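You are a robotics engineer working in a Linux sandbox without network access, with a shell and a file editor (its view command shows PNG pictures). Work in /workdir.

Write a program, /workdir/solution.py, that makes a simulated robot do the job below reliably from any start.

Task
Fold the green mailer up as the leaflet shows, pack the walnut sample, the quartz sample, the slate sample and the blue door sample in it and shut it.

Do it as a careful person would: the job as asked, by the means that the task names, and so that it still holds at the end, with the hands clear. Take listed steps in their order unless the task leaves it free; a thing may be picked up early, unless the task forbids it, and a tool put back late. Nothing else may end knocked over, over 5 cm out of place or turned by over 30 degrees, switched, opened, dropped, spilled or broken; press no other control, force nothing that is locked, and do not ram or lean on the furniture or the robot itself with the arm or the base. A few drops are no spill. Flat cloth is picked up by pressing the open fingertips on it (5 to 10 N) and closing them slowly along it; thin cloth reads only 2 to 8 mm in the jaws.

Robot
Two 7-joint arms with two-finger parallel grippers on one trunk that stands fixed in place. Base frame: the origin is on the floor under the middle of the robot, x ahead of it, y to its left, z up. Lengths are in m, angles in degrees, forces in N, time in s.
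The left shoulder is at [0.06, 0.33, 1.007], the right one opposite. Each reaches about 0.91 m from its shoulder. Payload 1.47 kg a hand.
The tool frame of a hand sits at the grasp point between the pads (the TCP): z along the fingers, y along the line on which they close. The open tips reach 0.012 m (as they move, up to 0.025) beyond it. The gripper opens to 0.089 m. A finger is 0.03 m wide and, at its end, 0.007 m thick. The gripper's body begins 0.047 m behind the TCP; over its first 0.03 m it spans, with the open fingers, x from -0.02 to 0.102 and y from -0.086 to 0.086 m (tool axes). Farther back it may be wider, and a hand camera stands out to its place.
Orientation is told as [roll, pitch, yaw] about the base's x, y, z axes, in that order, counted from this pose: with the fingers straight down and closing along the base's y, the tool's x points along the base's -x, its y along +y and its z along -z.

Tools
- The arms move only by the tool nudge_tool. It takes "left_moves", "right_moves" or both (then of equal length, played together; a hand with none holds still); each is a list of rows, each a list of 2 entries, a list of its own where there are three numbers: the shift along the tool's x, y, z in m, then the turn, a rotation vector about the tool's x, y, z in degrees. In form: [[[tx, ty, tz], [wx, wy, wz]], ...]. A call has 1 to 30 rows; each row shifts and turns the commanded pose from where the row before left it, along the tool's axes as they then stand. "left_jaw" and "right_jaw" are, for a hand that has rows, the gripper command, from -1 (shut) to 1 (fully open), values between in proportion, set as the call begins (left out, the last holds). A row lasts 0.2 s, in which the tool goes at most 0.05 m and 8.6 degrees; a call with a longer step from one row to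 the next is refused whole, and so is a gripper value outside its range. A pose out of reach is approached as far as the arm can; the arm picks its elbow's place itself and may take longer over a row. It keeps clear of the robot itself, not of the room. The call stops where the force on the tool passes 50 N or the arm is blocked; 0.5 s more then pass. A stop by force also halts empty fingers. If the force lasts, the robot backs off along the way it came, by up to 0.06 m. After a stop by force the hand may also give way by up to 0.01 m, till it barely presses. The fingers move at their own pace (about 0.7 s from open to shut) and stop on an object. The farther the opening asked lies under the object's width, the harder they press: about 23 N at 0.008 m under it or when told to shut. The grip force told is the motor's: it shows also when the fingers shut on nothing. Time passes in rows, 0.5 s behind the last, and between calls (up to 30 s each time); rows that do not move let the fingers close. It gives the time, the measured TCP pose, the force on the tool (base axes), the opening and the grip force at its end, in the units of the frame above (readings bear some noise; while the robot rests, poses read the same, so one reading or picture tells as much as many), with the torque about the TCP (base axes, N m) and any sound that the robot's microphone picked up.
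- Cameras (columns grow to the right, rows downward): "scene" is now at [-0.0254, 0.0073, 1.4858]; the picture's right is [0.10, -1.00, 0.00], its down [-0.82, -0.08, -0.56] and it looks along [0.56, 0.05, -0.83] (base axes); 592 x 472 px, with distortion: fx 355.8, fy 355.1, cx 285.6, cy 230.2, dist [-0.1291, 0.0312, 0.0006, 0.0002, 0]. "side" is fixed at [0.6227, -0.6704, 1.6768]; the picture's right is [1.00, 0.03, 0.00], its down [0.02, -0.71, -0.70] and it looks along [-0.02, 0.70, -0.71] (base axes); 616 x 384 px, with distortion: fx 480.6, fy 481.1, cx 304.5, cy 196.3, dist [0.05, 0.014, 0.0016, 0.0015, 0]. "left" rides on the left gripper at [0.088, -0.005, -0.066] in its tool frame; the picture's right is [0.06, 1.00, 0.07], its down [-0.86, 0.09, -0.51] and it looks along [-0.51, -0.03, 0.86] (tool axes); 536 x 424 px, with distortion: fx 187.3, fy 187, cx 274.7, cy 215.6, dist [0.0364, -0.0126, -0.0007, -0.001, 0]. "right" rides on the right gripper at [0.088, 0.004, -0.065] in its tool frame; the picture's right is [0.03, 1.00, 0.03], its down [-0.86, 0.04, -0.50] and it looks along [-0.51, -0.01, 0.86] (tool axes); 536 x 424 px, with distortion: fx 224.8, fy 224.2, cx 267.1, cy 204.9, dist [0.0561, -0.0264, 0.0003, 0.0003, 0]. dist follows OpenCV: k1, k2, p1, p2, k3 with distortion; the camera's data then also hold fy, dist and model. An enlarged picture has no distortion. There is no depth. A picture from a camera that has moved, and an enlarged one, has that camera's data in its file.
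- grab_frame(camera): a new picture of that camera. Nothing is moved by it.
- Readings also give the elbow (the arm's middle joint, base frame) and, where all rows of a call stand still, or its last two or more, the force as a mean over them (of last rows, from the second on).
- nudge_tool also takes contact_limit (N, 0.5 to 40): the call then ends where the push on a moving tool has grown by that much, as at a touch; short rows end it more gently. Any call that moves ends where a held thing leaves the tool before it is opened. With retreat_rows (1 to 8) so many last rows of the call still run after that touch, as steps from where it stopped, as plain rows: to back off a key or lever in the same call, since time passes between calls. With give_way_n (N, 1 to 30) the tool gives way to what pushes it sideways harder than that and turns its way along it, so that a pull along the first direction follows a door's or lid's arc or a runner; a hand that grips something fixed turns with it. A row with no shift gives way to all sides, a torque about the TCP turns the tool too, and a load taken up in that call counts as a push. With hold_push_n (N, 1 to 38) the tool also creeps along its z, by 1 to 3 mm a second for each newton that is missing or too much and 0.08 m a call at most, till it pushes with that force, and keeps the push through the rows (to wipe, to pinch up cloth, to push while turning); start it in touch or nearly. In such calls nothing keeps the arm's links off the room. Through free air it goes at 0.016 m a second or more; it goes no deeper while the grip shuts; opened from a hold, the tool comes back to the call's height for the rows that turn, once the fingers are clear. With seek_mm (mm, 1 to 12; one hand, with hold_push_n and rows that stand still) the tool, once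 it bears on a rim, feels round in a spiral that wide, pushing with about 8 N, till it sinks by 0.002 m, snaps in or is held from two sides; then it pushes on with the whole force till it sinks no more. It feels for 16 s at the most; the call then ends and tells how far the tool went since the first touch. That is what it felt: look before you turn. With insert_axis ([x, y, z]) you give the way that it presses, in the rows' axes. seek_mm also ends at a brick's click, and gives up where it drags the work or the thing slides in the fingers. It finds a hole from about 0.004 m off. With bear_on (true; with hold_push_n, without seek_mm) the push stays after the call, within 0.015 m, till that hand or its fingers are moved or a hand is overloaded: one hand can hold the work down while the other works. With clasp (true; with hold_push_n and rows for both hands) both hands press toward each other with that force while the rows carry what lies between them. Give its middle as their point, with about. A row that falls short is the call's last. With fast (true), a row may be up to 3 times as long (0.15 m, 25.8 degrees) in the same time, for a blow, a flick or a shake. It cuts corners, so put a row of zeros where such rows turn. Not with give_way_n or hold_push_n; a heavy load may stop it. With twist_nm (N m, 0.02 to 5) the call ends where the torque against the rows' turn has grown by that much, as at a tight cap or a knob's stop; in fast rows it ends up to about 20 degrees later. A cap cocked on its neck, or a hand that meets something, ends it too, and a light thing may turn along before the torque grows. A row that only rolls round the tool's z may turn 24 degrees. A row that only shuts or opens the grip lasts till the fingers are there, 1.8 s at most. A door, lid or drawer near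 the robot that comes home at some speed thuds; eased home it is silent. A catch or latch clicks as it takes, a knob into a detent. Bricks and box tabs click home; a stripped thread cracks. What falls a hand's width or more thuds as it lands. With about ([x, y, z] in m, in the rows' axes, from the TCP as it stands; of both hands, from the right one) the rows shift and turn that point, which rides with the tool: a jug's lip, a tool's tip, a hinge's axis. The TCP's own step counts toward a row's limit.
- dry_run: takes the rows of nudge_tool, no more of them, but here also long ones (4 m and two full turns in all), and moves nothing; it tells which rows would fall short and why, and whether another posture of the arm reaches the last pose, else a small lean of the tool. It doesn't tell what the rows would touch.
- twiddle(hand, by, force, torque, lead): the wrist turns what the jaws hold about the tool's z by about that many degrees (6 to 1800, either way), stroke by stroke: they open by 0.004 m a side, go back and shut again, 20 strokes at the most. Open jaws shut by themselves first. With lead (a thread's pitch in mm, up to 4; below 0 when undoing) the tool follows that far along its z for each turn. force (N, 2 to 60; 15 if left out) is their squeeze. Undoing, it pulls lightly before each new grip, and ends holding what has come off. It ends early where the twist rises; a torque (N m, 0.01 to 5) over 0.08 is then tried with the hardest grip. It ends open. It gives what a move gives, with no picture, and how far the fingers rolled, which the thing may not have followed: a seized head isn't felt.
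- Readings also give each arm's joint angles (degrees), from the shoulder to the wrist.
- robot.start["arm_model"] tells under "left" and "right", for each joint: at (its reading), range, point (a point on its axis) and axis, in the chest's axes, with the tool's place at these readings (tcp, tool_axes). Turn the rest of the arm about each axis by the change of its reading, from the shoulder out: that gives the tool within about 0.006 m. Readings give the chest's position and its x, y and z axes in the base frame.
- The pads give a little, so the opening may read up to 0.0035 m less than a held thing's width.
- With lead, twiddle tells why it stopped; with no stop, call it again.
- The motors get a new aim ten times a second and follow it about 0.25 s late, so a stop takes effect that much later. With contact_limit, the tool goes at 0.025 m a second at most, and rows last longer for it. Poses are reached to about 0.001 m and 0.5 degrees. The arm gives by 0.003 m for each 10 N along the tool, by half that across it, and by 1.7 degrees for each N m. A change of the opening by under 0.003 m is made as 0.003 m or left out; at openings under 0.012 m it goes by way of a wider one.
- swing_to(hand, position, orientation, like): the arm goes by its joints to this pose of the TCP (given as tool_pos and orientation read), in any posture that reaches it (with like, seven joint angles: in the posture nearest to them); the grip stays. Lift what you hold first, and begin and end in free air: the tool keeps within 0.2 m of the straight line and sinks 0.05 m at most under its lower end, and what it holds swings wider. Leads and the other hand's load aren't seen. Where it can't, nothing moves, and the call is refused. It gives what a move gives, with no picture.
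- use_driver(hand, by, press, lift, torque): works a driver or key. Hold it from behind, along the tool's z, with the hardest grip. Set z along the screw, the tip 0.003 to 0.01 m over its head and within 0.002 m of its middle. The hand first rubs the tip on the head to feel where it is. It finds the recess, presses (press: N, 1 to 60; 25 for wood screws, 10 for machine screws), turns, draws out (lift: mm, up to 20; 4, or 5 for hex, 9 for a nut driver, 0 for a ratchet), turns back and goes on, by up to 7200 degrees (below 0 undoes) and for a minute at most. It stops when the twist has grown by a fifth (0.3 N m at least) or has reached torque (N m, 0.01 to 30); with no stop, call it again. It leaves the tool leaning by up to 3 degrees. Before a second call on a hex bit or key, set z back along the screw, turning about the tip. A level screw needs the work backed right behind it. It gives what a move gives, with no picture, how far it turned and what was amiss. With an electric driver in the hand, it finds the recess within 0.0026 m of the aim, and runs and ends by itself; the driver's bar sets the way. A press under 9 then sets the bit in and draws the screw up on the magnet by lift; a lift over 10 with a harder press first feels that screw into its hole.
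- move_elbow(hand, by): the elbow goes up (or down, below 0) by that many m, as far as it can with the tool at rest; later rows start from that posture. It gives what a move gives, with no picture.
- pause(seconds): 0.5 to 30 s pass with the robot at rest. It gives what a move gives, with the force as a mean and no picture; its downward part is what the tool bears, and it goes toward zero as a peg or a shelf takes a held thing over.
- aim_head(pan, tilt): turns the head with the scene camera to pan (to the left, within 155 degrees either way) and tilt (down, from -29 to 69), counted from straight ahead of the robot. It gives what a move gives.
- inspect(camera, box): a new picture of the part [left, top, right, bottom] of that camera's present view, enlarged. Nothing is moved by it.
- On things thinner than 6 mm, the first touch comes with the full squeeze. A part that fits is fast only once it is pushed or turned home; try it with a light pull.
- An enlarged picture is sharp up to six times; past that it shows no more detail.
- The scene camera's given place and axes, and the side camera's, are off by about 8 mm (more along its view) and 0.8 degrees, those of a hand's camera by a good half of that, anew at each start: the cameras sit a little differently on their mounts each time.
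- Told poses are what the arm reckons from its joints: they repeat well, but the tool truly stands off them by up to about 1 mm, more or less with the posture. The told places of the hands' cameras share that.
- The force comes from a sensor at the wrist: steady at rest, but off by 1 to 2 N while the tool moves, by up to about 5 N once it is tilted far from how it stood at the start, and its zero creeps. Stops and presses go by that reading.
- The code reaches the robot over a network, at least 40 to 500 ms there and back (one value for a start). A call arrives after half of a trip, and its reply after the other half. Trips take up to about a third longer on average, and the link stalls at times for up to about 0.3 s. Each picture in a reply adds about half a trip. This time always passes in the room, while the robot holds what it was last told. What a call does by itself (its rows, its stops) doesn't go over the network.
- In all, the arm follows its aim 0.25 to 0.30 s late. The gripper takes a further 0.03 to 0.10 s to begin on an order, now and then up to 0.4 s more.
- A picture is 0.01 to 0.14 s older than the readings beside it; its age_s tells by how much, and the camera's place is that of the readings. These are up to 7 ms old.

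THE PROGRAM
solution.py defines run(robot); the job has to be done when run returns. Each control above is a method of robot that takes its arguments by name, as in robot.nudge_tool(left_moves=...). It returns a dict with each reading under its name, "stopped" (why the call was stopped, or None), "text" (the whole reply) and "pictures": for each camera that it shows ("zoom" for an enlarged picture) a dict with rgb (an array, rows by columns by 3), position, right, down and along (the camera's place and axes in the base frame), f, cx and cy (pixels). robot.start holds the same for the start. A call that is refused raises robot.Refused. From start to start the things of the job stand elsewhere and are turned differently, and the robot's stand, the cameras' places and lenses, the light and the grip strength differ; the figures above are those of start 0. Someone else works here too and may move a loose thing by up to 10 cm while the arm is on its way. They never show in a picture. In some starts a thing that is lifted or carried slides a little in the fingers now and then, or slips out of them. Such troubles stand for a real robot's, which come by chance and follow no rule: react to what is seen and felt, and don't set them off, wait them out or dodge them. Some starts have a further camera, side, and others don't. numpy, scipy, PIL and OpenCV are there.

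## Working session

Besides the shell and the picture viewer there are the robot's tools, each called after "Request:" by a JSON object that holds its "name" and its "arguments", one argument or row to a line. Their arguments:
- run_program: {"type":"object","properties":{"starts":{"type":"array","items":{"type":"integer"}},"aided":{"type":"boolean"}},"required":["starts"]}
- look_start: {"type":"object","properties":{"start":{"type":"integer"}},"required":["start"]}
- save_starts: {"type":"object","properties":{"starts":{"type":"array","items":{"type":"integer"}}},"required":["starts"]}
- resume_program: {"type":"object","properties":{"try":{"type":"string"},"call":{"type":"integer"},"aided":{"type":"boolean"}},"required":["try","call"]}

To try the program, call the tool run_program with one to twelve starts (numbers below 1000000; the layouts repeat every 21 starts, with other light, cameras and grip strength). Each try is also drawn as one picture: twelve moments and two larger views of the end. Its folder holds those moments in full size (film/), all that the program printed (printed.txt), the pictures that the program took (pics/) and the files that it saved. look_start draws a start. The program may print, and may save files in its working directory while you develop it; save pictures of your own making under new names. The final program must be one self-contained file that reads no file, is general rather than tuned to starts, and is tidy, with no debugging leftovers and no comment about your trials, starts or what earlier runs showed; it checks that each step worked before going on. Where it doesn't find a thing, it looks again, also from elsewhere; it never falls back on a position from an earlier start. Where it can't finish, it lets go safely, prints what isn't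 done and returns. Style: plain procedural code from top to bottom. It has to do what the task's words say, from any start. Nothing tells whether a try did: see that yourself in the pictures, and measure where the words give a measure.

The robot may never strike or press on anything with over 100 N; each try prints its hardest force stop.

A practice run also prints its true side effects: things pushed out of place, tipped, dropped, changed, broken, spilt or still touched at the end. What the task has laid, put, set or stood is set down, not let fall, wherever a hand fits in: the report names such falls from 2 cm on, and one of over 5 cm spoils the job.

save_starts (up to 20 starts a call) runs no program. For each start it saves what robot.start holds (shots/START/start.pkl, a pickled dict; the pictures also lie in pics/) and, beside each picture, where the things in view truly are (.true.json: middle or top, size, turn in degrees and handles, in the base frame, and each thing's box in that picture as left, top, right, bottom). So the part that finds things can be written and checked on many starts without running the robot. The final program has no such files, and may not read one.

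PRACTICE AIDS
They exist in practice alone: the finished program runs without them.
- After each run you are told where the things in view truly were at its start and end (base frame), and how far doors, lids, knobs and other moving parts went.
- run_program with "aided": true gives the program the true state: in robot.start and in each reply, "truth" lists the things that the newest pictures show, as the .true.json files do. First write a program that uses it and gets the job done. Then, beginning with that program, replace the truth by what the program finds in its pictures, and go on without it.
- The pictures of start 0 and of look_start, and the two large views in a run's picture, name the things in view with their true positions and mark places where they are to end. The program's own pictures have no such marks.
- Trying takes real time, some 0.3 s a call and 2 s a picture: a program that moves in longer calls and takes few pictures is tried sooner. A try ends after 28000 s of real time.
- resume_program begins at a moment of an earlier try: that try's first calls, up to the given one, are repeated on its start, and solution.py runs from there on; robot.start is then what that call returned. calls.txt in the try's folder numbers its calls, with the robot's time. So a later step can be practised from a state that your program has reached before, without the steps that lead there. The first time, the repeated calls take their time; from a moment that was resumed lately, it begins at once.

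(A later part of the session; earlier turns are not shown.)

```bash
cd /workdir && cat dev/fold.py dev/main.py
```

```text
# ---------------------------------------------------------------- holding the mailer

def sided(hand, pitch, forward=0.0):
    """Camera toward the hand's own side; the body leans that way by pitch and toward the front by forward."""
    return tool(90 - 90 * SIDE[hand], pitch, -SIDE[hand] * forward)


def aside(hand):
    return at(SIDE[hand] * 290, -30, 150, sided(hand, 15))


def hold(hand, u, v, axes, push=22.0):
    """Presses the blank onto the table without pushing it sideways, and keeps pressing."""
    z = CARD + lowest(axes)
    go({hand: at(u, v, z + 7, axes)}, step=15, wait=2)
    zero = force(hand)
    if not move({hand: at(u, v, z - 6, axes)}, step=3, contact_limit=3):
        raise Hindered("the blank wasn't felt")
    go({hand: shifted(hand, [0, 0, -push / 3])}, wait=1)
    for _ in range(2):
        felt = force(hand) - zero
        go({hand: shifted(hand, np.clip([felt[0] / 1.6, felt[1] / 1.6, (felt[2] - push) / 1.7], -8, 8))}, wait=1)
    go({hand: G["aim"][hand]}, hold_push_n=push, bear_on=True, insert_axis=(-G["aim"][hand][1][2]).tolist())
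    note("hold", hand); J(hand)


def let_go(hand):
    go({hand: shifted(hand, [0, 0, 35])}, step=12, wait=2)
    G["aim"][hand] = measured(hand)


def pinch_front(hand, u, pitch):
    """Comes in low from the front and takes the standing front wall between the pads."""
    s, axes = SIDE[hand], sided(hand, pitch)
    v = -51.4 - 48 * cos(G["folds"]["front"])
    go({hand: [at(s * 170, -85, 110, axes), at(s * (u + 10), -85, 78, axes), at(s * u, v, 70, axes)]}, jaws={hand: 22}, wait=1)
    go({hand: at(s * u, v, 35, axes)}, step=5, contact_limit=8)
    go({hand: at(s * u, -51.4, 35, axes)}, jaws={hand: 0}, wait=3)
    note("pinch", hand)
    if not 1.5 < opening(hand) < 4.5:
        raise Hindered("the front wall isn't between the pads")


def leave_front(hand, u, pitch):
    s, axes = SIDE[hand], sided(hand, pitch)
    go({hand: at(s * u, -51.4, 35, axes)}, wait=1)
    go({hand: at(s * u, -51.4, 35, axes)}, jaws={hand: 22}, wait=2)
    move({hand: [at(s * u, -53, 70, axes), at(s * (u + 10), -85, 78, axes), at(s * 170, -85, 110, axes)]})
    go({h: aside(h) for h in HANDS})


def steady(hand, u, pitch, tilt=0.0, press=0.0):
    """The pose of a hand on the front wall that presses the box down, or tips it over its own side."""
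    s = SIDE[hand]
    turn, pivot = rot([0, s, 0], tilt), np.array([s * 98.0, 0, 0])
    return at(*(turn @ (np.array([s * u, -51.4, 35 - press]) - pivot) + pivot), turn @ sided(hand, pitch))


# ---------------------------------------------------------------- folding the tray

def behind_tuck(angle, axes, gap=0.0):
    return against("tuck", {"back": angle - 8, "lid": 9, "tuck": 3}, -68, 230, axes, gap)


def start_back():
    """Rocks the blank over the table's edge, so that a finger gets under its far end, and bends the back wall up."""
    if G["folds"].get("back", 0) < 12:
        bring_to_edge()
    presser, lifter = sided("right", 25, 10), tool(0, -60)
    z, low = CARD + lowest(presser), lowest(lifter) + 5
    go({"right": [at(60, -92, 70, presser), at(25, -92, z + 5, presser)],
        "left": [at(-150, 215, 90, lifter), at(-125, 230, low + 15, lifter)]}, jaws={"left": 0, "right": 0})
    go({"right": at(25, -90, z - 11, presser), "left": at(-125, 230, low, lifter)}, step=4, wait=1)
    note("seesaw", *HANDS); J("left"); J("right")
    go({"left": at(-68, 230, low, lifter)}, step=20)
    go({"right": at(25, -92, z + 3, presser)}, step=4, wait=1)
    go({"right": [at(25, -92, z + 35, presser), at(-15, -12, z + 35, presser)]})
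    go({"right": at(-15, -12, z + 7, presser)}, step=6)
    hold("right", -15, -12, presser)
    go({"left": [behind_tuck(a, lifter) for a in (15, 25, 35, 45, 55, 65, 75, 85, 95, 103)]}, step=20, wait=12)
    note("B", *HANDS); J("left")
    go({"left": [behind_tuck(a, lifter) for a in (80, 65, 50, 40)] + [at(-200, 195, 110, lifter)]}, step=25)
    let_go("right")
    go({"left": [at(-290, 120, 150, tool(90)), aside("left")], "right": [at(40, -40, 80, presser), aside("right")]})
    G["folds"]["back"] = 47
    locate("back")
    return G["folds"]["back"] > 28


def fold_front():
    """Lifts the overhanging front wall from below and folds it far over, so that it springs back to upright."""
    presser, lifter = sided("left", 25), sided("right", 0, 20)

    def below(angle, depth, gap):
        edge = np.array([30, -51.4 - 57 * cos(angle), 57 * sin(angle)])
        return at(*(edge + lifter @ [0, 13 + gap, depth]), lifter)

    def outside(angle):
        axes = sided("right", np.interp(angle, [90, 120], [0, 14]), np.interp(angle, [90, 130], [20, 10]))
        return against("front", {"front": angle}, 30, -95.4, axes)

    go({"left": [at(-60, 0, 90, presser), at(15, 16, 75, presser), at(15, 16, 30, presser)],
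        "right": [at(170, -140, 90, lifter), at(30, -140, 60, lifter), below(0, -15, 12)]}, jaws={"left": 0, "right": 0})
    hold("left", 15, 16, presser)
    go({"right": [below(0, 36, 12), below(0, 36, 2)]}, step=12)
    note("below", *HANDS); J("right")
    go({"right": [below(*key, -2) for key in ((0, 36), (5, 30), (12, 25), (20, 21), (30, 18), (45, 15), (60, 14), (75, 14))]}, step=8)
    note("F75", *HANDS)
    go({"right": [outside(a) for a in (90, 105, 120, 135, 142, 150)]}, step=10)
    go({"right": shifted("right", [0, 0, -6])}, step=3, wait=20)
    note("F150", *HANDS); J("right")
    go({"right": [outside(a) for a in (135, 110, 90, 70)] + [at(30, -95, 90, lifter)]}, step=15)
    let_go("left")
    go({"left": [at(-10, 0, 90, presser), aside("left")], "right": [at(120, -95, 110, lifter), aside("right")]})
    G["folds"]["front"] = 84
    locate("front", "back")
    return G["folds"]["front"] > 72


def bring_to_spot():
    """Takes the mailer by its front wall and pushes it well onto the table."""
    pinch_front("right", 30, 10)
    G["origin"], G["yaw"] = folding_spot(), -90.0
    go({"right": steady("right", 30, 10)}, step=15)
    leave_front("right", 30, 10)
    locate("front", "back")
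    return at_spot()


def at_spot():
    return np.linalg.norm(G["origin"] - folding_spot()) < 30 and abs(wrap(G["yaw"] + 90)) < 8


def finish_back():
    """Folds the back wall far over, so that it springs back to upright."""
    presser, lifter, pusher = sided("right", 33), tool(0, -50), tool(0, -25, 8)
    first = min(G["folds"]["back"] - 10, 70)

    def upon(angle, u, v):
        return against("lid" if v > 125 else "back", {"back": angle}, u, v, pusher)

    entry = behind_tuck(first, lifter)
    beside = entry[0] + rot(UP, G["yaw"]) @ [-120, 0, 0], entry[1]
    go({"left": [at(-290, 120, 150, tool(90)), beside], "right": [at(170, -10, 100, presser), at(125, -12, 50, presser)]}, jaws={"left": 0, "right": 0})
    hold("right", 125, -12, presser)
    go({"left": entry})
    go({"left": [behind_tuck(a, lifter) for a in np.linspace(first, 146, 9)]}, step=20)
    note("B146", *HANDS); J("left")
    go({"left": [upon(140, -20, 170), upon(141, 20, 97), upon(150, 20, 97)]}, step=12)
    go({"left": shifted("left", [0, 0, -7])}, step=3, wait=20)
    note("B150", *HANDS); J("left")
    go({"left": [upon(140, 20, 97), upon(130, -20, 170)] + [behind_tuck(a, lifter) for a in (125, 110, 95, 80, 70)]}, step=20)
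    go({"left": shifted("left", rot(UP, G["yaw"]) @ [-130, 0, 0])})
    let_go("right")
    go({"left": [at(-290, 120, 150, tool(90)), aside("left")], "right": [at(170, -10, 100, presser), aside("right")]})
    G["folds"]["back"] = 85
    locate("front", "back", "lid")
    return G["folds"]["back"] > 77


def fold_ears(hand):
    """Sweeps the two ears of one side far in, low down, so that they spring back to square."""
    s, holder = SIDE[hand], OTHER[hand]
    ears = hand + " back ear", hand + " front ear"

    def back(angle, gap=0):
        axes = sided(hand, np.interp(angle, [50, 130], [33, 22]), np.interp(angle, [10, 90], [-5, 18]))
        return against(ears[0], {"back": 89, ears[0]: angle}, s * 125, 55.4 + lowest(axes), axes, gap)

    def front(angle, gap=0):
        axes = sided(hand, 20, np.interp(angle, [30, 130], [12, -4]))
        return against(ears[1], {"front": 90, ears[1]: angle}, s * 125, -55.4 - lowest(axes), axes, gap)

    pinch_front(holder, 45, 25)
    go({holder: steady(holder, 45, 25, press=7), hand: at(s * 200, 0, 70, sided(hand, 25))}, jaws={hand: 0})
    for ear, touch, v in zip(ears, (back, front), (90, -90)):
        if G["folds"].get(ear, 0) < 76:
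            entry = touch(-10, 10)
            go({hand: [(at(s * 180, v, 25, DOWN)[0], entry[1]), entry]}, step=25)
            go({hand: [touch(a) for a in (0, 15, 30, 45, 60, 75, 90, 105, 120, 135, 149)]}, step=10, wait=12)
            note(ear, *HANDS)
            go({hand: [touch(a) for a in (130, 110, 90, 70)] + [at(s * 180, v / 5, 25, sided(hand, 20))]}, step=18)
            G["folds"][ear] = 86
    go({hand: [at(s * 220, 0, 80, sided(hand, 20)), aside(hand)]})
    leave_front(holder, 45, 25)
    locate("front", "back", "lid", *ears)
    return min(G["folds"][ear] for ear in ears) > 70


def behind_wing(hand, angle, gap=0.0, back=89.5):
    folds = {"back": back, "lid": np.interp(angle, [0, 20, 60, 90, 130], [0, 6, 4, 0, -9]), hand + " wing": angle}
    return against(hand + " wing", folds, SIDE[hand] * 123, 165, sided(hand, 70), gap)


def roll_side(hand):
    """Raises a side flap, rolls its inner wall over the ears and presses its tab into the slot."""
    s, holder = SIDE[hand], OTHER[hand]
    creases = hand + " outer", hand + " top", hand + " inner"

    def under(outer, bend, pitch):
        axes = sided(hand, pitch)
        turn, shift = panel_pose(creases[2], dict(zip(creases, (outer, bend, bend))))
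        return at(*(turn @ [s * 203, -10, 0] + shift + 15 * axes[:, 0]), axes)

    def over(u, z, pitch=0):
        axes = sided(hand, pitch)
        return at(*(np.array([s * u, -20, z]) - 15 * axes[:, 0]), axes)

    pinch_front(holder, 45, 25)
    go({holder: steady(holder, 45, 25, press=9), hand: aside(hand)}, jaws={hand: 0})
    if G["folds"]["back"] < 85:
        beyond = at(s * 200, 110, 125, sided(hand, 70))
        go({hand: [beyond, behind_wing(hand, 0, 8, 72)]})
        go({hand: behind_wing(hand, 0, 0, 97)}, step=12, wait=3)
        go({hand: [behind_wing(hand, 0, 8, 78), beyond, aside(hand)]})
        note("straight")
    if G["folds"].get(creases[0], 0) < 25:
        axes = sided(hand, 42)
        z = lowest(axes) + 4
        go({hand: [at(s * 260, -10, 70, axes), at(s * 250, -10, z, axes)], holder: [steady(holder, 45, 25), steady(holder, 45, 25, tilt=9)]}, step=20, turn=4, wait=1)
        go({hand: at(s * 207, -10, z, axes)}, step=15)
        note("under", *HANDS)
        go({holder: [steady(holder, 45, 25), steady(holder, 45, 25, press=9)]}, turn=3, wait=1)
        lift = (10, 5, 42), (20, 7, 42), (35, 8, 40), (50, 8, 35), (65, 8, 25), (80, 8, 15), (90, 10, 10), (90, 20, 10), (90, 30, 10), (90, 40, 5)
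        go({hand: [under(*key) for key in lift]}, step=10)
    else:
        go({hand: [over(260, 70), over(200, 25)]})
        go({hand: [over(165, 35), over(131, 52), over(129, 62), over(120, 65)]}, step=8)
    note("lift", *HANDS)
    go({hand: [over(86, 64), over(87, 58), over(86, 52), over(85, 46)]}, step=4, wait=15)
    note("top", *HANDS)
    go({hand: [over(*key) for key in ((82, 56), (62, 42), (64, 30), (68, 20), (74, 14), (84, 13, -3))]}, step=10)
    go({hand: [over(92, 16, -3), over(104, 22, -3)]}, step=3, wait=5)
    note("push", *HANDS)
    go({hand: [over(102, 18, -3), over(92, 11, -3)]}, step=2)
    go({hand: [over(75, 18), over(75, 72), at(s * 97, -10, 70, sided(hand, 0))]}, wait=1)
    if move({hand: at(s * 97, -10, 54, sided(hand, 0))}, step=3, contact_limit=2):
        note("touch", hand)
        go({hand: shifted(hand, [0, 0, -16])}, step=3, wait=6)
        note("press", hand)
    seated = 58 < local(measured(hand)[0])[2] < 61.5
    go({hand: [at(s * 97, -10, 80, sided(hand, 0)), aside(hand)]})
    leave_front(holder, 45, 25)
    G["folds"].update(zip(creases, (89.5, 94, 85.4) if seated else (50, 40, 65)), front=89, back=89)
    locate("back", "lid", creases[0])
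    return seated and G["folds"][creases[0]] > 80


# ---------------------------------------------------------------- packing

def look_inside(hand):
    """The samples seen in the tray, each as its place in the mailer's frame and points on its top."""
    reach(hand, at(-SIDE[hand] * 10, -25, 245, sided(hand, 0)))
    go({hand: G["aim"][hand]}, jaws={hand: 89}, wait=1)
    pic = zoom(hand, grid(G["origin"], G["yaw"], (100, 50), 50).reshape(-1, 3), 30)
    blocks, packed = [], []
    for size, z in ((SAMPLE, CARD), (SAMPLE, CARD + SAMPLE[2]), (ON_EDGE, CARD)):
        blocks += [(*block, size) for block in find_blocks(pic, G["origin"] + z * UP, 85, 1, 4, size, in_tray)]
    for score, place, yaw, size in sorted(blocks, key=lambda block: -block[0]):
        if score > CLEAR and all(np.linalg.norm((local(place) - other)[:2]) > 30 for other, _ in packed):
            packed.append((local(place), grid(local(place) + size[2] * UP, yaw - G["yaw"], (size[0] / 2, size[1] / 2), 2).reshape(-1, 3)))
    keep("inside", [pic]); log("inside", [(round(b[0], 2), fmt(local(b[1])), b[3][2]) for b in sorted(blocks, key=lambda b: -b[0])[:6]], len(packed))
    return packed


def in_tray(points):
    u, v, _ = ((points - G["origin"]) @ rot(UP, G["yaw"])).T
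    return (abs(u) < 84) & (abs(v) < 44)


def free_slot(packed):
    """Where the next sample goes: on the floor if there is room for it and the fingers, else on another sample."""
    tops = np.vstack([top for _, top in packed] + [np.zeros((0, 3))])
    for v in (26, -20, -23):
        for u in (35, -35, 37, -37):
            along, across, _ = abs(tops - [u, v, 0]).T
            if not ((along < 37) & (across < 22)).any():
                return np.array([u, v, CARD])
    piles = [(tops[(abs(tops - place)[:, :2] < [30, 19]).all(1), 2].max(), np.hypot(*place[:2]), *place[:2]) for place, _ in packed]
    z, _, u, v = min(piles)
    return np.array([np.clip(u, -42, 42), np.clip(v, -20, 24), z])


def fetch(sample, others, slot, attempt):
    """Carries a sample low over the table to the tray's side and over its wall to a slot. Gives the hand, if it was taken."""
    hand = "left" if sample[0][1] > folding_spot()[1] else "right"
    s, width, pitch = SIDE[hand], SAMPLE[0], 18 * (slot[1] > -15)
    choices = [grip for grip in grips(sample, [hand], [width], [pitch], obstacles(others)) if grip[0] < 150]
    if not choices or attempt > 1:
        put_aside(sample, others, attempt // 2)
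        return None
    taken = pick(sample[0], hand, choices[0][2], pitch, width)
    if not taken:
        rest(hand)
        return None
    up = grip_pose(taken[0] + 24 * UP, tool(taken[1], pitch), width)
    final = tool(G["yaw"] + 270, pitch)
    keys = (s * 250, 0, 24), (s * 175, -18, 30), (s * 165, -18, 72), (slot[0], -18, 72), (slot[0], slot[1] - 2, 68), (*slot[:2], max(slot[2] + 8, 26)), slot
    way = [grip_pose(at(*key, DOWN)[0], final, width) for key in keys]
    (_, first), (bearing, last) = wrist_turn(hand, up), wrist_turn(hand, way[0])
    last = wrap(last + 90) - 90
    turning = [(way[0][0], tool(-s * (bearing + turn), pitch)) for turn in np.linspace(first, max(last, -165), 5)[1:]]
    if move({hand: [up] + turning + way[1:-1]}, wait=1):
        go({hand: shifted(hand, [0, 0, 30])}, step=10)
    else:
        set_down(hand, way[-1], width + 4)
        note("down", hand)
    u, v, z = local(G["aim"][hand][0])
    clear = min(v, -22) if abs(u) < 200 else v
    go({hand: [(at(*key, DOWN)[0], G["aim"][hand][1]) for key in ((u, v, max(z, 75)), (u, clear, 110), (u, clear - 20, 260))]})
    return hand


def pull_inward(hand, place, top):
    """Draws a sample that lies where the tuck or a wing has to go away from the wall. False if there was no need."""
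    shift = np.array([max(0, -78 - top[:, 0].min()) - max(0, top[:, 0].max() - 78), max(0, -40 - top[:, 1].min()), 0])
    if abs(shift).max() < 5:
        return False
    axes = tool(270, 18 * (place[1] > -15))
    spot = np.array([np.clip(place[0], -65, 65), np.clip(place[1], -30, 28), top[0, 2] + lowest(axes)])
    reach(hand, at(0, -40, 260, axes))
    go({hand: [at(spot[0], -22, 110, axes), at(*spot[:2], 75, axes), at(*spot + 15 * UP, axes)]}, jaws={hand: 0}, wait=1)
    if move({hand: at(*spot - 8 * UP, axes)}, step=4, contact_limit=3):
        go({hand: [shifted(hand, [0, 0, -3]), shifted(hand, rot(UP, G["yaw"]) @ (1.4 * shift) - 3 * UP)]}, step=5, wait=1)
    go({hand: [shifted(hand, [0, 0, 50]), at(spot[0], -22, 110, axes), at(0, -40, 260, axes)]})
    return True


def pack():
    """Fetches samples until none is left on the table. True if all four are accounted for."""
    packed, count, misses = [], 0, 0
    rest(*HANDS)
    for _ in range(14):
        samples = [sample for sample in find_samples(4 - count) if not in_tray(sample[0][None])[0]]
        if not samples:
            break
        slot = free_slot(packed)
        first = np.argmin([np.linalg.norm(place - G["origin"]) for place, _ in samples])
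        hand = fetch(samples.pop(first), samples, slot, misses)
        misses = 0 if hand else misses + 1
        if hand:
            for _ in range(4):
                rest(hand)
                locate()
                packed = look_inside(hand)
                if not any(pull_inward(hand, *block) for block in packed):
                    break
            rest(hand)
            count = len(packed)
        if count >= 4:
            break
    return count >= 4


# ---------------------------------------------------------------- shutting

def crease_tuck():
    """Takes the tuck by its side edge and turns it far over."""
    def pinch(angle, out=0.0):
        turn, shift = panel_pose("tuck", {**G["folds"], "tuck": angle})
        axes = rot([1, 0, 0], angle) @ sided("left", 70)
        return at(*(turn @ [-66, 236, CARD / 2] + shift - out * axes[:, 2]), axes)

    first = G["folds"].get("tuck", 0)
    pinch_front("right", 30, 10)
    go({"right": steady("right", 30, 10, press=7), "left": [at(-260, 0, 200, sided("left", 40)), pinch(first, 110), pinch(first)]}, jaws={"left": 44})
    go({"left": pinch(first)}, jaws={"left": 0})
    note("tuck", "left")
    if opening("left") < 1.5:
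        raise Hindered("the tuck isn't between the pads")
    go({"left": [pinch(a) for a in np.linspace(first, 120, 21)]}, wait=12)
    note("T120", *HANDS); J("left")
    go({"left": [pinch(a) for a in range(114, 65, -8)]})
    go({"left": pinch(66)}, jaws={"left": 30})
    move({"left": pinch(66, 110)})
    go({"left": [pinch(66, 120), pinch(33, 120), pinch(0, 120)]})
    leave_front("right", 30, 10)
    G["folds"]["tuck"] = 66
    locate("lid", "tuck")
    return G["folds"]["tuck"] > 50


def crease_wing(hand):
    """Sweeps a wing far in, so that it springs back to square."""
    s, holder, wing = SIDE[hand], OTHER[hand], hand + " wing"
    pinch_front(holder, 30, 10)
    go({holder: steady(holder, 30, 10, press=7),
        hand: [at(s * 230, 0, 150, sided(hand, 60)), at(s * 190, 90, 120, sided(hand, 70)), behind_wing(hand, 0, 25)]}, jaws={hand: 0})
    go({hand: [behind_wing(hand, a) for a in range(0, 151, 15)]}, step=10, wait=15)
    note(wing, *HANDS)
    go({hand: [behind_wing(hand, a) for a in (130, 110, 90, 70)] + [at(s * 190, 10, 120, sided(hand, 70)), aside(hand)]}, step=20)
    leave_front(holder, 30, 10)
    G["folds"][wing] = 86
    locate("lid", "tuck", wing)
    return G["folds"][wing] > 77


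def shut_lid():
    """Sets the half-open hand astride the lid's corner, steers the tuck inside the front wall and presses the lid home."""
    hand, gap = "right" if G["origin"][1] < 0 else "left", 45

    def outside(name, v, lid, tuck):
        turn, shift = panel_pose(name, {"back": 90, "lid": lid, "tuck": tuck})
        return turn @ [0, v, 0] + shift

    def tips(point, side, lean):
        axes = sided(hand, 0, lean)
        return at(*(point + side * gap / 2 * np.array([0, cos(lean), sin(lean)]) + shortening(gap) * axes[:, 2]), axes)

    def astride(lid, tuck, rise=0.0):
        near = outside("tuck", 241.2, lid, tuck)
        far = min((outside("lid", v, lid, tuck) for v in np.arange(130, 195, 0.25)), key=lambda p: abs(np.linalg.norm(p - near) - gap))
        return tips(near + rise * UP, 1, max(np.degrees(np.arctan2(far[2] - near[2], far[1] - near[1])), -10))

    folding = (0, 70), (3, 90), (10, 100), (18, 105), (26, 108), (33, 111), (40, 114), (47, 116), (54, 116), (59, 115), (64, 111)
    closing = (70, 14), (77, 9), (84, 3), (90, -2), (93, -2)
    go({hand: [at(SIDE[hand] * 200, 20, 230, sided(hand, 0)), astride(0, 55, 30), astride(0, 55)]}, jaws={hand: gap})
    for pose in [astride(*key) for key in folding] + [tips(outside("lid", 164, lid, 0), -1, lean) for lid, lean in closing]:
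        if move({hand: pose}, step=8):
            go({hand: pose}, step=4)
        note("lid", hand)
        if np.linalg.norm(force(hand)) > 20:
            raise Hindered("the lid is caught")
    axes = sided(hand, 0)
    move({hand: shifted(hand, [0, 0, 30])}, step=8)
    go({hand: at(0, -38, 95, axes)}, jaws={hand: 0}, wait=3)
    move({hand: at(0, -38, 55, axes)}, step=4, contact_limit=8)
    note("home", hand)
    pause(3)
    go({hand: at(0, -38, 80, axes)}, step=5, wait=5)
    move({hand: at(0, -38, 55, axes)}, step=3, contact_limit=1)
    note("check", hand)
    height = local(measured(hand)[0])[2]
    go({hand: [at(0, -38, 120, axes), aside(hand)]})
    G["folds"].update(lid=89, tuck=90)
    locate()
    return height < 66


# ---------------------------------------------------------------- the job

def back_off():
    """Lets go and takes both hands up and out of the way."""
    move({h: measured(h) for h in HANDS}, jaws={h: opening(h) + 18 for h in HANDS if opening(h) > 1}, wait=3)
    for hand in HANDS:
        point, axes = G["aim"][hand] = measured(hand)
        if point[2] < G["origin"][2] + 220:
            out = point - 70 * axes[:, 2] + 10 * UP
            move({hand: (out, axes)}, step=10)
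            move({hand: (np.array([out[0] - 30, out[1], G["origin"][2] + 260]), axes)}, step=20)
    rest(*HANDS)


def work(what, step, *args):
    """Does a step until its check holds, three times at most."""
    for _ in range(3):
        try:
            log("==", what, G["robot"].n, G["reply"]["time_s"]); keep("state", [])
            if G["folds"].get("front", 0) > 72 and step is not bring_to_spot and not at_spot():
                bring_to_spot()
            if step(*args):
                return
        except Hindered as e:
            log("HINDERED", e)
            back_off()
            locate(*[name for name in PANELS if name in G["folds"] and name.split()[-1] not in ("top", "inner")])
    raise Unfinished("could not " + what)


STEPS = [("raise the back wall", start_back), ("fold the front wall", fold_front), ("move the mailer onto the table", bring_to_spot),
         ("fold the back wall", finish_back), ("fold the left ears", fold_ears, "left"), ("fold the right ears", fold_ears, "right"),
         ("lock the right side", roll_side, "right"), ("lock the left side", roll_side, "left"), ("pack the samples", pack),
         ("fold the tuck", crease_tuck), ("fold the left wing", crease_wing, "left"), ("fold the right wing", crease_wing, "right"),
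         ("shut the lid", shut_lid)]


def run(robot):
    try:
        if RESUME:
            restore(robot, *RESUME[:2])
        else:
            begin(Spy(robot))
            survey()
            clear_table()
            locate()
            bring_to_middle()
            calibrate()
        for i, step in enumerate(STEPS):
            G["quiet"] = i > 7
            if not RESUME or RESUME[2] <= i < RESUME[3]:
                work(*step)
        rest(*HANDS)
        log("DONE", G["reply"]["time_s"])
    except Exception:
        log(traceback.format_exc())
RESUME = None
```

```bash
cd /workdir && cat dev/prep.py
```

```text
# ---------------------------------------------------------------- looking around

def shoulder(hand):
    return np.array([60.0, -330 * SIDE[hand], 1007])


def wrist_turn(hand, pose):
    """The bearing of a pose from the shoulder, and about how far the last joint is turned there; both count outward."""
    x, y, _ = pose[0] - shoulder(hand)
    bearing = -SIDE[hand] * np.degrees(np.arctan2(y, x))
    return bearing, wrap(-SIDE[hand] * np.degrees(np.arctan2(pose[1][0, 1], -pose[1][1, 1])) - bearing)


def reachable(hand, pose):
    along = pose[1][:, 2]
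    flange = pose[0] - 271 * along - shoulder(hand)
    stretch = np.linalg.norm(flange - 76 * unit(flange - (flange @ along) * along))
    return 180 < stretch < 632 and abs(wrist_turn(hand, pose)[1]) < 150


def reach(hand, pose):
    """Swings the arm to a pose in its elbow-up posture."""
    bearing, turn = wrist_turn(hand, pose)
    like = [-bearing, 10, 0, 115, 0, 55, turn]
    try:
        swing(hand, pose, like)
    except G["robot"].Refused:
        point, axes = G["aim"][hand]
        move({hand: [(np.array([*point[:2], 1000]), axes), (shoulder(hand) + [380, -100 * SIDE[hand], 0], axes)]})
        swing(hand, pose, like)


def rest(*hands):
    for hand in hands:
        pose = shoulder(hand) + [280, -190 * SIDE[hand], -20], tool(-70 * SIDE[hand])
        if np.linalg.norm(G["aim"][hand][0] - pose[0]) > 5:
            reach(hand, pose)


def mailer_points():
    return np.vstack([placed(name, RIMS[name][0], G["folds"], G["origin"], G["yaw"]) for name in PANELS])


def turn_head(pan):
    if G.get("pan") != pan:
        G["pan"], G["reply"] = pan, G["robot"].aim_head(pan=pan, tilt=50)
    return grab("scene")


def locate(*creases, height=False):
    """Measures where the mailer is and how far the named creases are folded."""
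    expected = dict(G["folds"])
    for pan in (None, 0, 20, -20):
        if pan is not None:
            G["folds"] = dict(expected)
            spot_mailer(turn_head(pan))
        pic = zoom("scene", mailer_points(), 40)
        seen = fit_mailer([pic], height=height, reaches=(30, 24, 16, 12, 8, 4, 2))
        if creases:
            for name in creases:
                scan_crease(pic, name)
            seen = fit_mailer([pic], creases, reaches=(8, 6, 4, 2, 2))
        note("locate", pic, seen, creases)
        if seen > 0.7:
            return
    raise Unfinished("the mailer can't be made out")


def open_top(points):
    """Whether points lie on the part of the table that the head sees free of the leaflet and the hands."""
    depth, left, _ = table_place(points).T
    behind, beside, _ = ((points - G["leaflet"][0]) @ rot(UP, G["leaflet"][1])).T
    free = (depth > 5) & (depth < 620) & (left > G["ends"][0]) & (left < G["ends"][1])
    free &= (behind < -10) | (abs(beside) > LEAFLET_WIDTH / 2 + 10 + 0.3 * behind)
    eye = G["lens"]["scene"]["place"]
    sight = (points - eye) / np.linalg.norm(points - eye, axis=1)[:, None]
    for point, axes in G["aim"].values():
        for back in (60, 160, 260):
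            free &= np.linalg.norm(np.cross(sight, point - back * axes[:, 2] - eye), axis=1) > 95
    return free


def best_block(pic, place, radius):
    """The sample near a place, lying flat or else on its edge."""
    flat = find_blocks(pic, place, radius, 1, 1)[0]
    return flat if flat[0] > CLEAR else max(flat, find_blocks(pic, place, radius, 1, 1, ON_EDGE)[0], key=lambda block: block[0])


def find_samples(count):
    """Up to so many samples on the table, each as the middle of its foot and the direction of its length."""
    samples = []
    for pan in (0, 25, -25):
        for _, place, _ in find_blocks(turn_head(pan), np.array([520, 0, G["origin"][2]]), 780, 10 / 3, count + 3, allowed=open_top):
            if len(samples) < count and all(np.linalg.norm(place - other) > 35 for other, _ in samples):
                pic = zoom("scene", place[None], 90)
                score, place, yaw = best_block(pic, place, 25)
                note("sample", pic, score, place, yaw)
                if score > CLEAR:
                    samples.append((place, yaw))
        if len(samples) == count:
            break
    if pan:
        turn_head(0)
    return samples


def survey():
    rest(*HANDS)
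    pic = turn_head(0)
    spot_mailer(pic)
    locate(height=True)
    middle = at(*MIDDLE, CARD, DOWN)[0]
    hand = "left" if middle[1] > 0 else "right"
    axes = upright(hand, middle)
    move({hand: (middle + 60 * UP, axes)}, jaws={hand: 0}, wait=2)
    if not move({hand: (middle - 60 * UP, axes)}, step=5, contact_limit=4):
        raise Unfinished("the table wasn't felt")
    G["origin"][2] = measured(hand)[0][2] - lowest(axes) - CARD
    move({hand: shifted(hand, [0, 0, 120])})
    rest(hand)
    locate()
    find_edge([pic], 240, 560, np.arange(-24, 24.1, 0.5), 420)
    find_ends(pic)
    note("table", pic, find_leaflet(pic))


def calibrate():
    """Finds how the cameras sit on their mounts from several views of the flat blank, and then the table's edge."""
    pics = []
    for hand in HANDS:
        for heading in (-80, 5, 90):
            move({hand: (at(*MIDDLE, 270, DOWN)[0] + [30, 0, 0], tool(-SIDE[hand] * heading))}, jaws={hand: 89}, wait=3)
            pics.append(zoom(hand, mailer_points(), 20))
        rest(hand)
    pics.append(zoom("scene", mailer_points(), 30))
    seen = fit_mailer(pics, cameras=("scene", *HANDS), reaches=(30, 30, 24, 16, 12, 8, 4, 2, 2, 2))
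    find_edge(pics[:-1], G["edge"] - 60, G["edge"] + 60, G["square"] + np.arange(-4, 4.1, 0.5), 420)
    note("calibrate", pics, seen)
    return seen > 0.5


# ---------------------------------------------------------------- handling the samples

def upright(hand, point):
    """The most upright tool that reaches a point."""
    x, y, _ = point - shoulder(hand)
    choices = [tool(np.degrees(np.arctan2(y, x)), pitch) for pitch in (0, -15, -30, -45)]
    return next((axes for axes in choices if reachable(hand, (point, axes))), choices[-1])


def shortening(gap):
    """How far open fingertips stay behind shut ones."""
    return 54.3 - np.sqrt(55 ** 2 - (gap / 2 - 9) ** 2)


def grip_pose(place, axes, width):
    return place + (6 + 15 * abs(axes[2, 0])) * UP + shortening(width) * axes[:, 2], axes


def obstacles(samples):
    """Points on the leaflet, on the standing parts of the mailer and on the given samples."""
    left, up = (a.ravel() for a in np.meshgrid(np.linspace(-230, 230, 24), np.linspace(0, 360, 19)))
    foot, yaw = G["leaflet"]
    mailer = mailer_points()
    return np.vstack([leaflet_points(foot - rot(UP, yaw) @ [25, 0, 0], yaw, left, up), mailer[mailer[:, 2] > G["origin"][2] + 6]]
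                     + [grid(place + 16 * UP, turn, (30, 20), 10).reshape(-1, 3) for place, turn in samples])


def clashes(pose, width, points):
    """How many of the points the open hand would meet on its way down to a pose."""
    x, y, z = ((np.vstack([points, points - 25 * UP]) - pose[0]) @ pose[1]).T
    parts = (-19, 19, width / 2 + 26, -20, 60), (-24, 24, 94, 55, 110), (-70, 46, 62, 85, 330), (0, 122, 24, 75, 175)
    return sum(((x > a) & (x < b) & (abs(y) < half) & (-z > near) & (-z < far)).sum() for a, b, half, near, far in parts)


def grips(sample, hands, widths, pitches, points):
    """The ways to take a sample, best first: cost, hand, heading, pitch and the width between the pads."""
    (place, yaw), found = sample, []
    for hand in hands:
        for width in widths:
            for heading in yaw + np.array([0, 180]) + 90 * (width == SAMPLE[0]):
                for pitch in pitches:
                    pose = grip_pose(place, tool(heading, pitch), width)
                    if reachable(hand, pose):
                        cost = abs(pitch) + 0.1 * abs(wrist_turn(hand, pose)[1] + 30) + 0.15 * SIDE[hand] * place[1]
                        found.append((cost + 200 * clashes(pose, width, points), hand, heading, pitch, width))
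    return sorted(found)


def pick(place, hand, heading, pitch, width):
    """Looks at a sample from close by and closes the hand on it. Gives its place and the hand's heading, or None."""
    point, axes = grip_pose(place, tool(heading, pitch), width)
    hover = point - 80 * axes[:, 2] + 40 * UP, axes
    reach(hand, hover)
    move({hand: hover}, jaws={hand: 89}, wait=1)
    pic = zoom(hand, place[None], 90)
    score, place, yaw = best_block(pic, place, 45)
    note("sample", pic, score, place, yaw)
    heading += wrap(yaw + 90 * (width == SAMPLE[0]) - heading, 180)
    point, axes = grip_pose(place, tool(heading, pitch), width)
    if score < CLEAR or abs(wrist_turn(hand, (point, axes))[1]) > 165:
        return None
    if not move({hand: (point + 22 * UP, axes)}, step=20, jaws={hand: width + 26}, wait=2):
        if not move({hand: (point, axes)}, step=5, contact_limit=5):
            move({hand: (point, axes)}, jaws={hand: width - 15})
            if abs(opening(hand) - width + 1) < 4:
                return place, heading
    move({hand: G["aim"][hand]}, jaws={hand: width + 26})
    move({hand: [shifted(hand, [0, 0, 25]), hover]}, step=20)
    return None


def set_down(hand, pose, gap):
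    """Lowers the held sample from just over a pose until it stands, and lets go."""
    move({hand: (pose[0] - 5 * UP, pose[1])}, step=4, contact_limit=3)
    move({hand: G["aim"][hand]}, jaws={hand: gap})
    move({hand: shifted(hand, [0, 0, 20])}, step=7)


def in_the_way(points):
    """How far samples at these points would reach into the room that sliding, turning and folding the blank take."""
    start, spot = at(*MIDDLE, 0, DOWN)[0], turning_spot()
    depth = 285 - np.linalg.norm(points - spot, axis=1)
    for share in np.linspace(0.1, 1, 10):
        u, v, _ = ((points - G["origin"] - share * (spot - start)) @ rot(UP, G["yaw"])).T
        for half, front, back in ((222, -53, 53), (140, -109, 200), (81, 0, 261)):
            depth = np.maximum(depth, 35 + 30 * share - np.hypot(np.maximum(abs(u) - half, 0), v - np.clip(v, front, back)))
    ahead, aside, _ = (points - folding_spot()).T
    return np.maximum(depth, np.minimum(450 - abs(aside), 80 - abs(ahead + 10)))


def parking(sample, grip, others):
    """The nearest place and heading at which a gripped sample is out of the way and can later be taken for packing."""
    (place, yaw), (_, hand, heading, pitch, width) = sample, grip
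    spots = on_table(np.arange(110, 480, 15.0), np.arange(G["ends"][0] + 70, G["ends"][1] - 70, 15)[:, None]).reshape(-1, 3)
    points = obstacles(others)
    crowding = np.maximum(0, 85 - np.linalg.norm(spots[:, None] - points, axis=2).min(1))
    cost = np.linalg.norm(spots - place, axis=1) + 0.5 * np.linalg.norm(spots - folding_spot(), axis=1)
    cost += 20 * (np.maximum(0, in_the_way(spots) + 20) + crowding) + 2000 * (abs(spots[:, 1]) > 1.05 * spots[:, 0])
    for spot in spots[cost.argsort()]:
        for turn in (0, 40, -40):
            pose = grip_pose(spot, tool(heading + turn, pitch), width)
            if reachable(hand, pose) and not clashes(pose, width, points) and packable((spot + [25, 0, 0], yaw + turn), points):
                return spot, heading + turn
    raise Unfinished("there is no room to put a sample aside")


def packable(sample, points):
    hand = "left" if sample[0][1] > folding_spot()[1] else "right"
    return all(any(grip[0] < 150 for grip in grips(sample, [hand], SAMPLE[:1], [pitch], points)) for pitch in (0, 18))


def put_aside(sample, others, attempt):
    choices = grips(sample, HANDS, SAMPLE[:2], (0, -15, -30, -45), obstacles(others))
    if not choices:
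        raise Unfinished("a sample is out of reach")
    choices = [grip for grip in choices if grip[0] < choices[0][0] + 60]
    _, hand, heading, pitch, width = grip = choices[attempt % len(choices)]
    spot, last = parking(sample, grip, others)
    note("park", sample[0], grip, spot, last)
    taken = pick(sample[0], hand, heading, pitch, width)
    if taken:
        up, down = (grip_pose(p, tool(h, pitch), width) for p, h in (taken, (spot, last)))
        if not move({hand: [(up[0] + 24 * UP, up[1]), (down[0] + 24 * UP, down[1]), (down[0] + 8 * UP, down[1])]}, step=30, wait=1):
            set_down(hand, down, width + 20)
        point, axes = G["aim"][hand]
        move({hand: (point, axes)}, jaws={hand: width + 26})
        move({hand: [(point + 20 * UP, axes), (point - 80 * axes[:, 2] + 30 * UP, axes)]})
    rest(hand)
    return bool(taken)


def clear_table():
    misses = 0
    for _ in range(10):
        samples = find_samples(4)
        depth = in_the_way(np.array([place for place, _ in samples]).reshape(-1, 3))
        if not (depth > 0).any():
            return
        first = max(np.flatnonzero(depth > 0), key=lambda i: abs(samples[i][0][1]))
        misses = 0 if put_aside(samples.pop(first), samples, misses // 2) else misses + 1


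# ---------------------------------------------------------------- bringing the blank to the table's edge

def work_line():
    return np.clip(0.3 * np.mean(G["ends"]), -50, 50)


def turning_spot():
    return on_table(115, work_line() - 115 * sin(G["square"]))


def folding_spot():
    return np.array([np.clip(G["edge"] + 150, 520, 575), work_line(), G["origin"][2]])


def slide(fingers, middle, turn):
    """Presses on the blank at these poses and drags its middle to a point, turning it on the way."""
    start = at(*MIDDLE, 0, DOWN)[0]

    def poses(share, z):
        return {h: (start + share * (middle - start) + rot(UP, share * turn) @ (p - start) + (CARD + lowest(axes) + z) * UP, axes)
                for h, (p, axes) in fingers.items()}

    def path(*keys):
        return {h: [poses(*key)[h] for key in keys] for h in fingers}

    if not move(path((0, 70), (0, 8)), jaws=dict.fromkeys(fingers, 0), wait=1):
        move(path((0, -5)), step=4, wait=1)
        felt = np.mean([measured(h)[0][2] - poses(0, 0)[h][0][2] for h in fingers])
        legs = 1 + int((np.linalg.norm(middle - start) + 1.5 * abs(turn)) / 28)
        move(path(*[((k + 1) / legs, -5) for k in range(legs)]), wait=1)
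        G["origin"] = start + FOLLOWS * (middle - start) + rot(UP, FOLLOWS * turn) @ (G["origin"] - start) + felt * (abs(felt) < 4) * UP
        G["yaw"] = wrap(G["yaw"] + FOLLOWS * turn)
    move({h: [shifted(h, [0, 0, 12]), shifted(h, [0, 0, 50]), (middle + [0, -330 * SIDE[h], 130], tool(-80 * SIDE[h], 15))] for h in fingers})
    locate()


def bring_to_middle():
    for _ in range(5):
        start, spot = at(*MIDDLE, 0, DOWN)[0], turning_spot()
        if np.linalg.norm(spot - start) < 50:
            return rest(*HANDS)
        hand = "left" if start[1] > 0 else "right"
        slide({hand: (start, upright(hand, start))}, start + 1.08 * (spot - start), 0)
    raise Unfinished("the blank doesn't slide")


def bring_to_edge():
    """Turns the blank square to the table, with its front wall over the edge."""
    for _ in range(14):
        start, turn = at(*MIDDLE, 0, DOWN)[0], wrap(G["square"] - 90 - G["yaw"])
        goal = on_table(50 + MIDDLE[1], table_place(turning_spot())[1])
        short, aside, _ = table_place(goal) - table_place(start)
        if abs(turn) < 3 and abs(short) < 5 and abs(aside) < 20:
            return
        stroke = np.clip(turn / FOLLOWS, -76, 76)
        fingers = {h: (start + rot(UP, -stroke / 2) @ [0, -85 * SIDE[h], 0], tool(-80 * SIDE[h], 15)) for h in HANDS}
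        slide(fingers, start + ((goal if abs(turn) < 70 else turning_spot()) - start) / FOLLOWS, stroke)
    raise Unfinished("the blank doesn't come to the table's edge")
```

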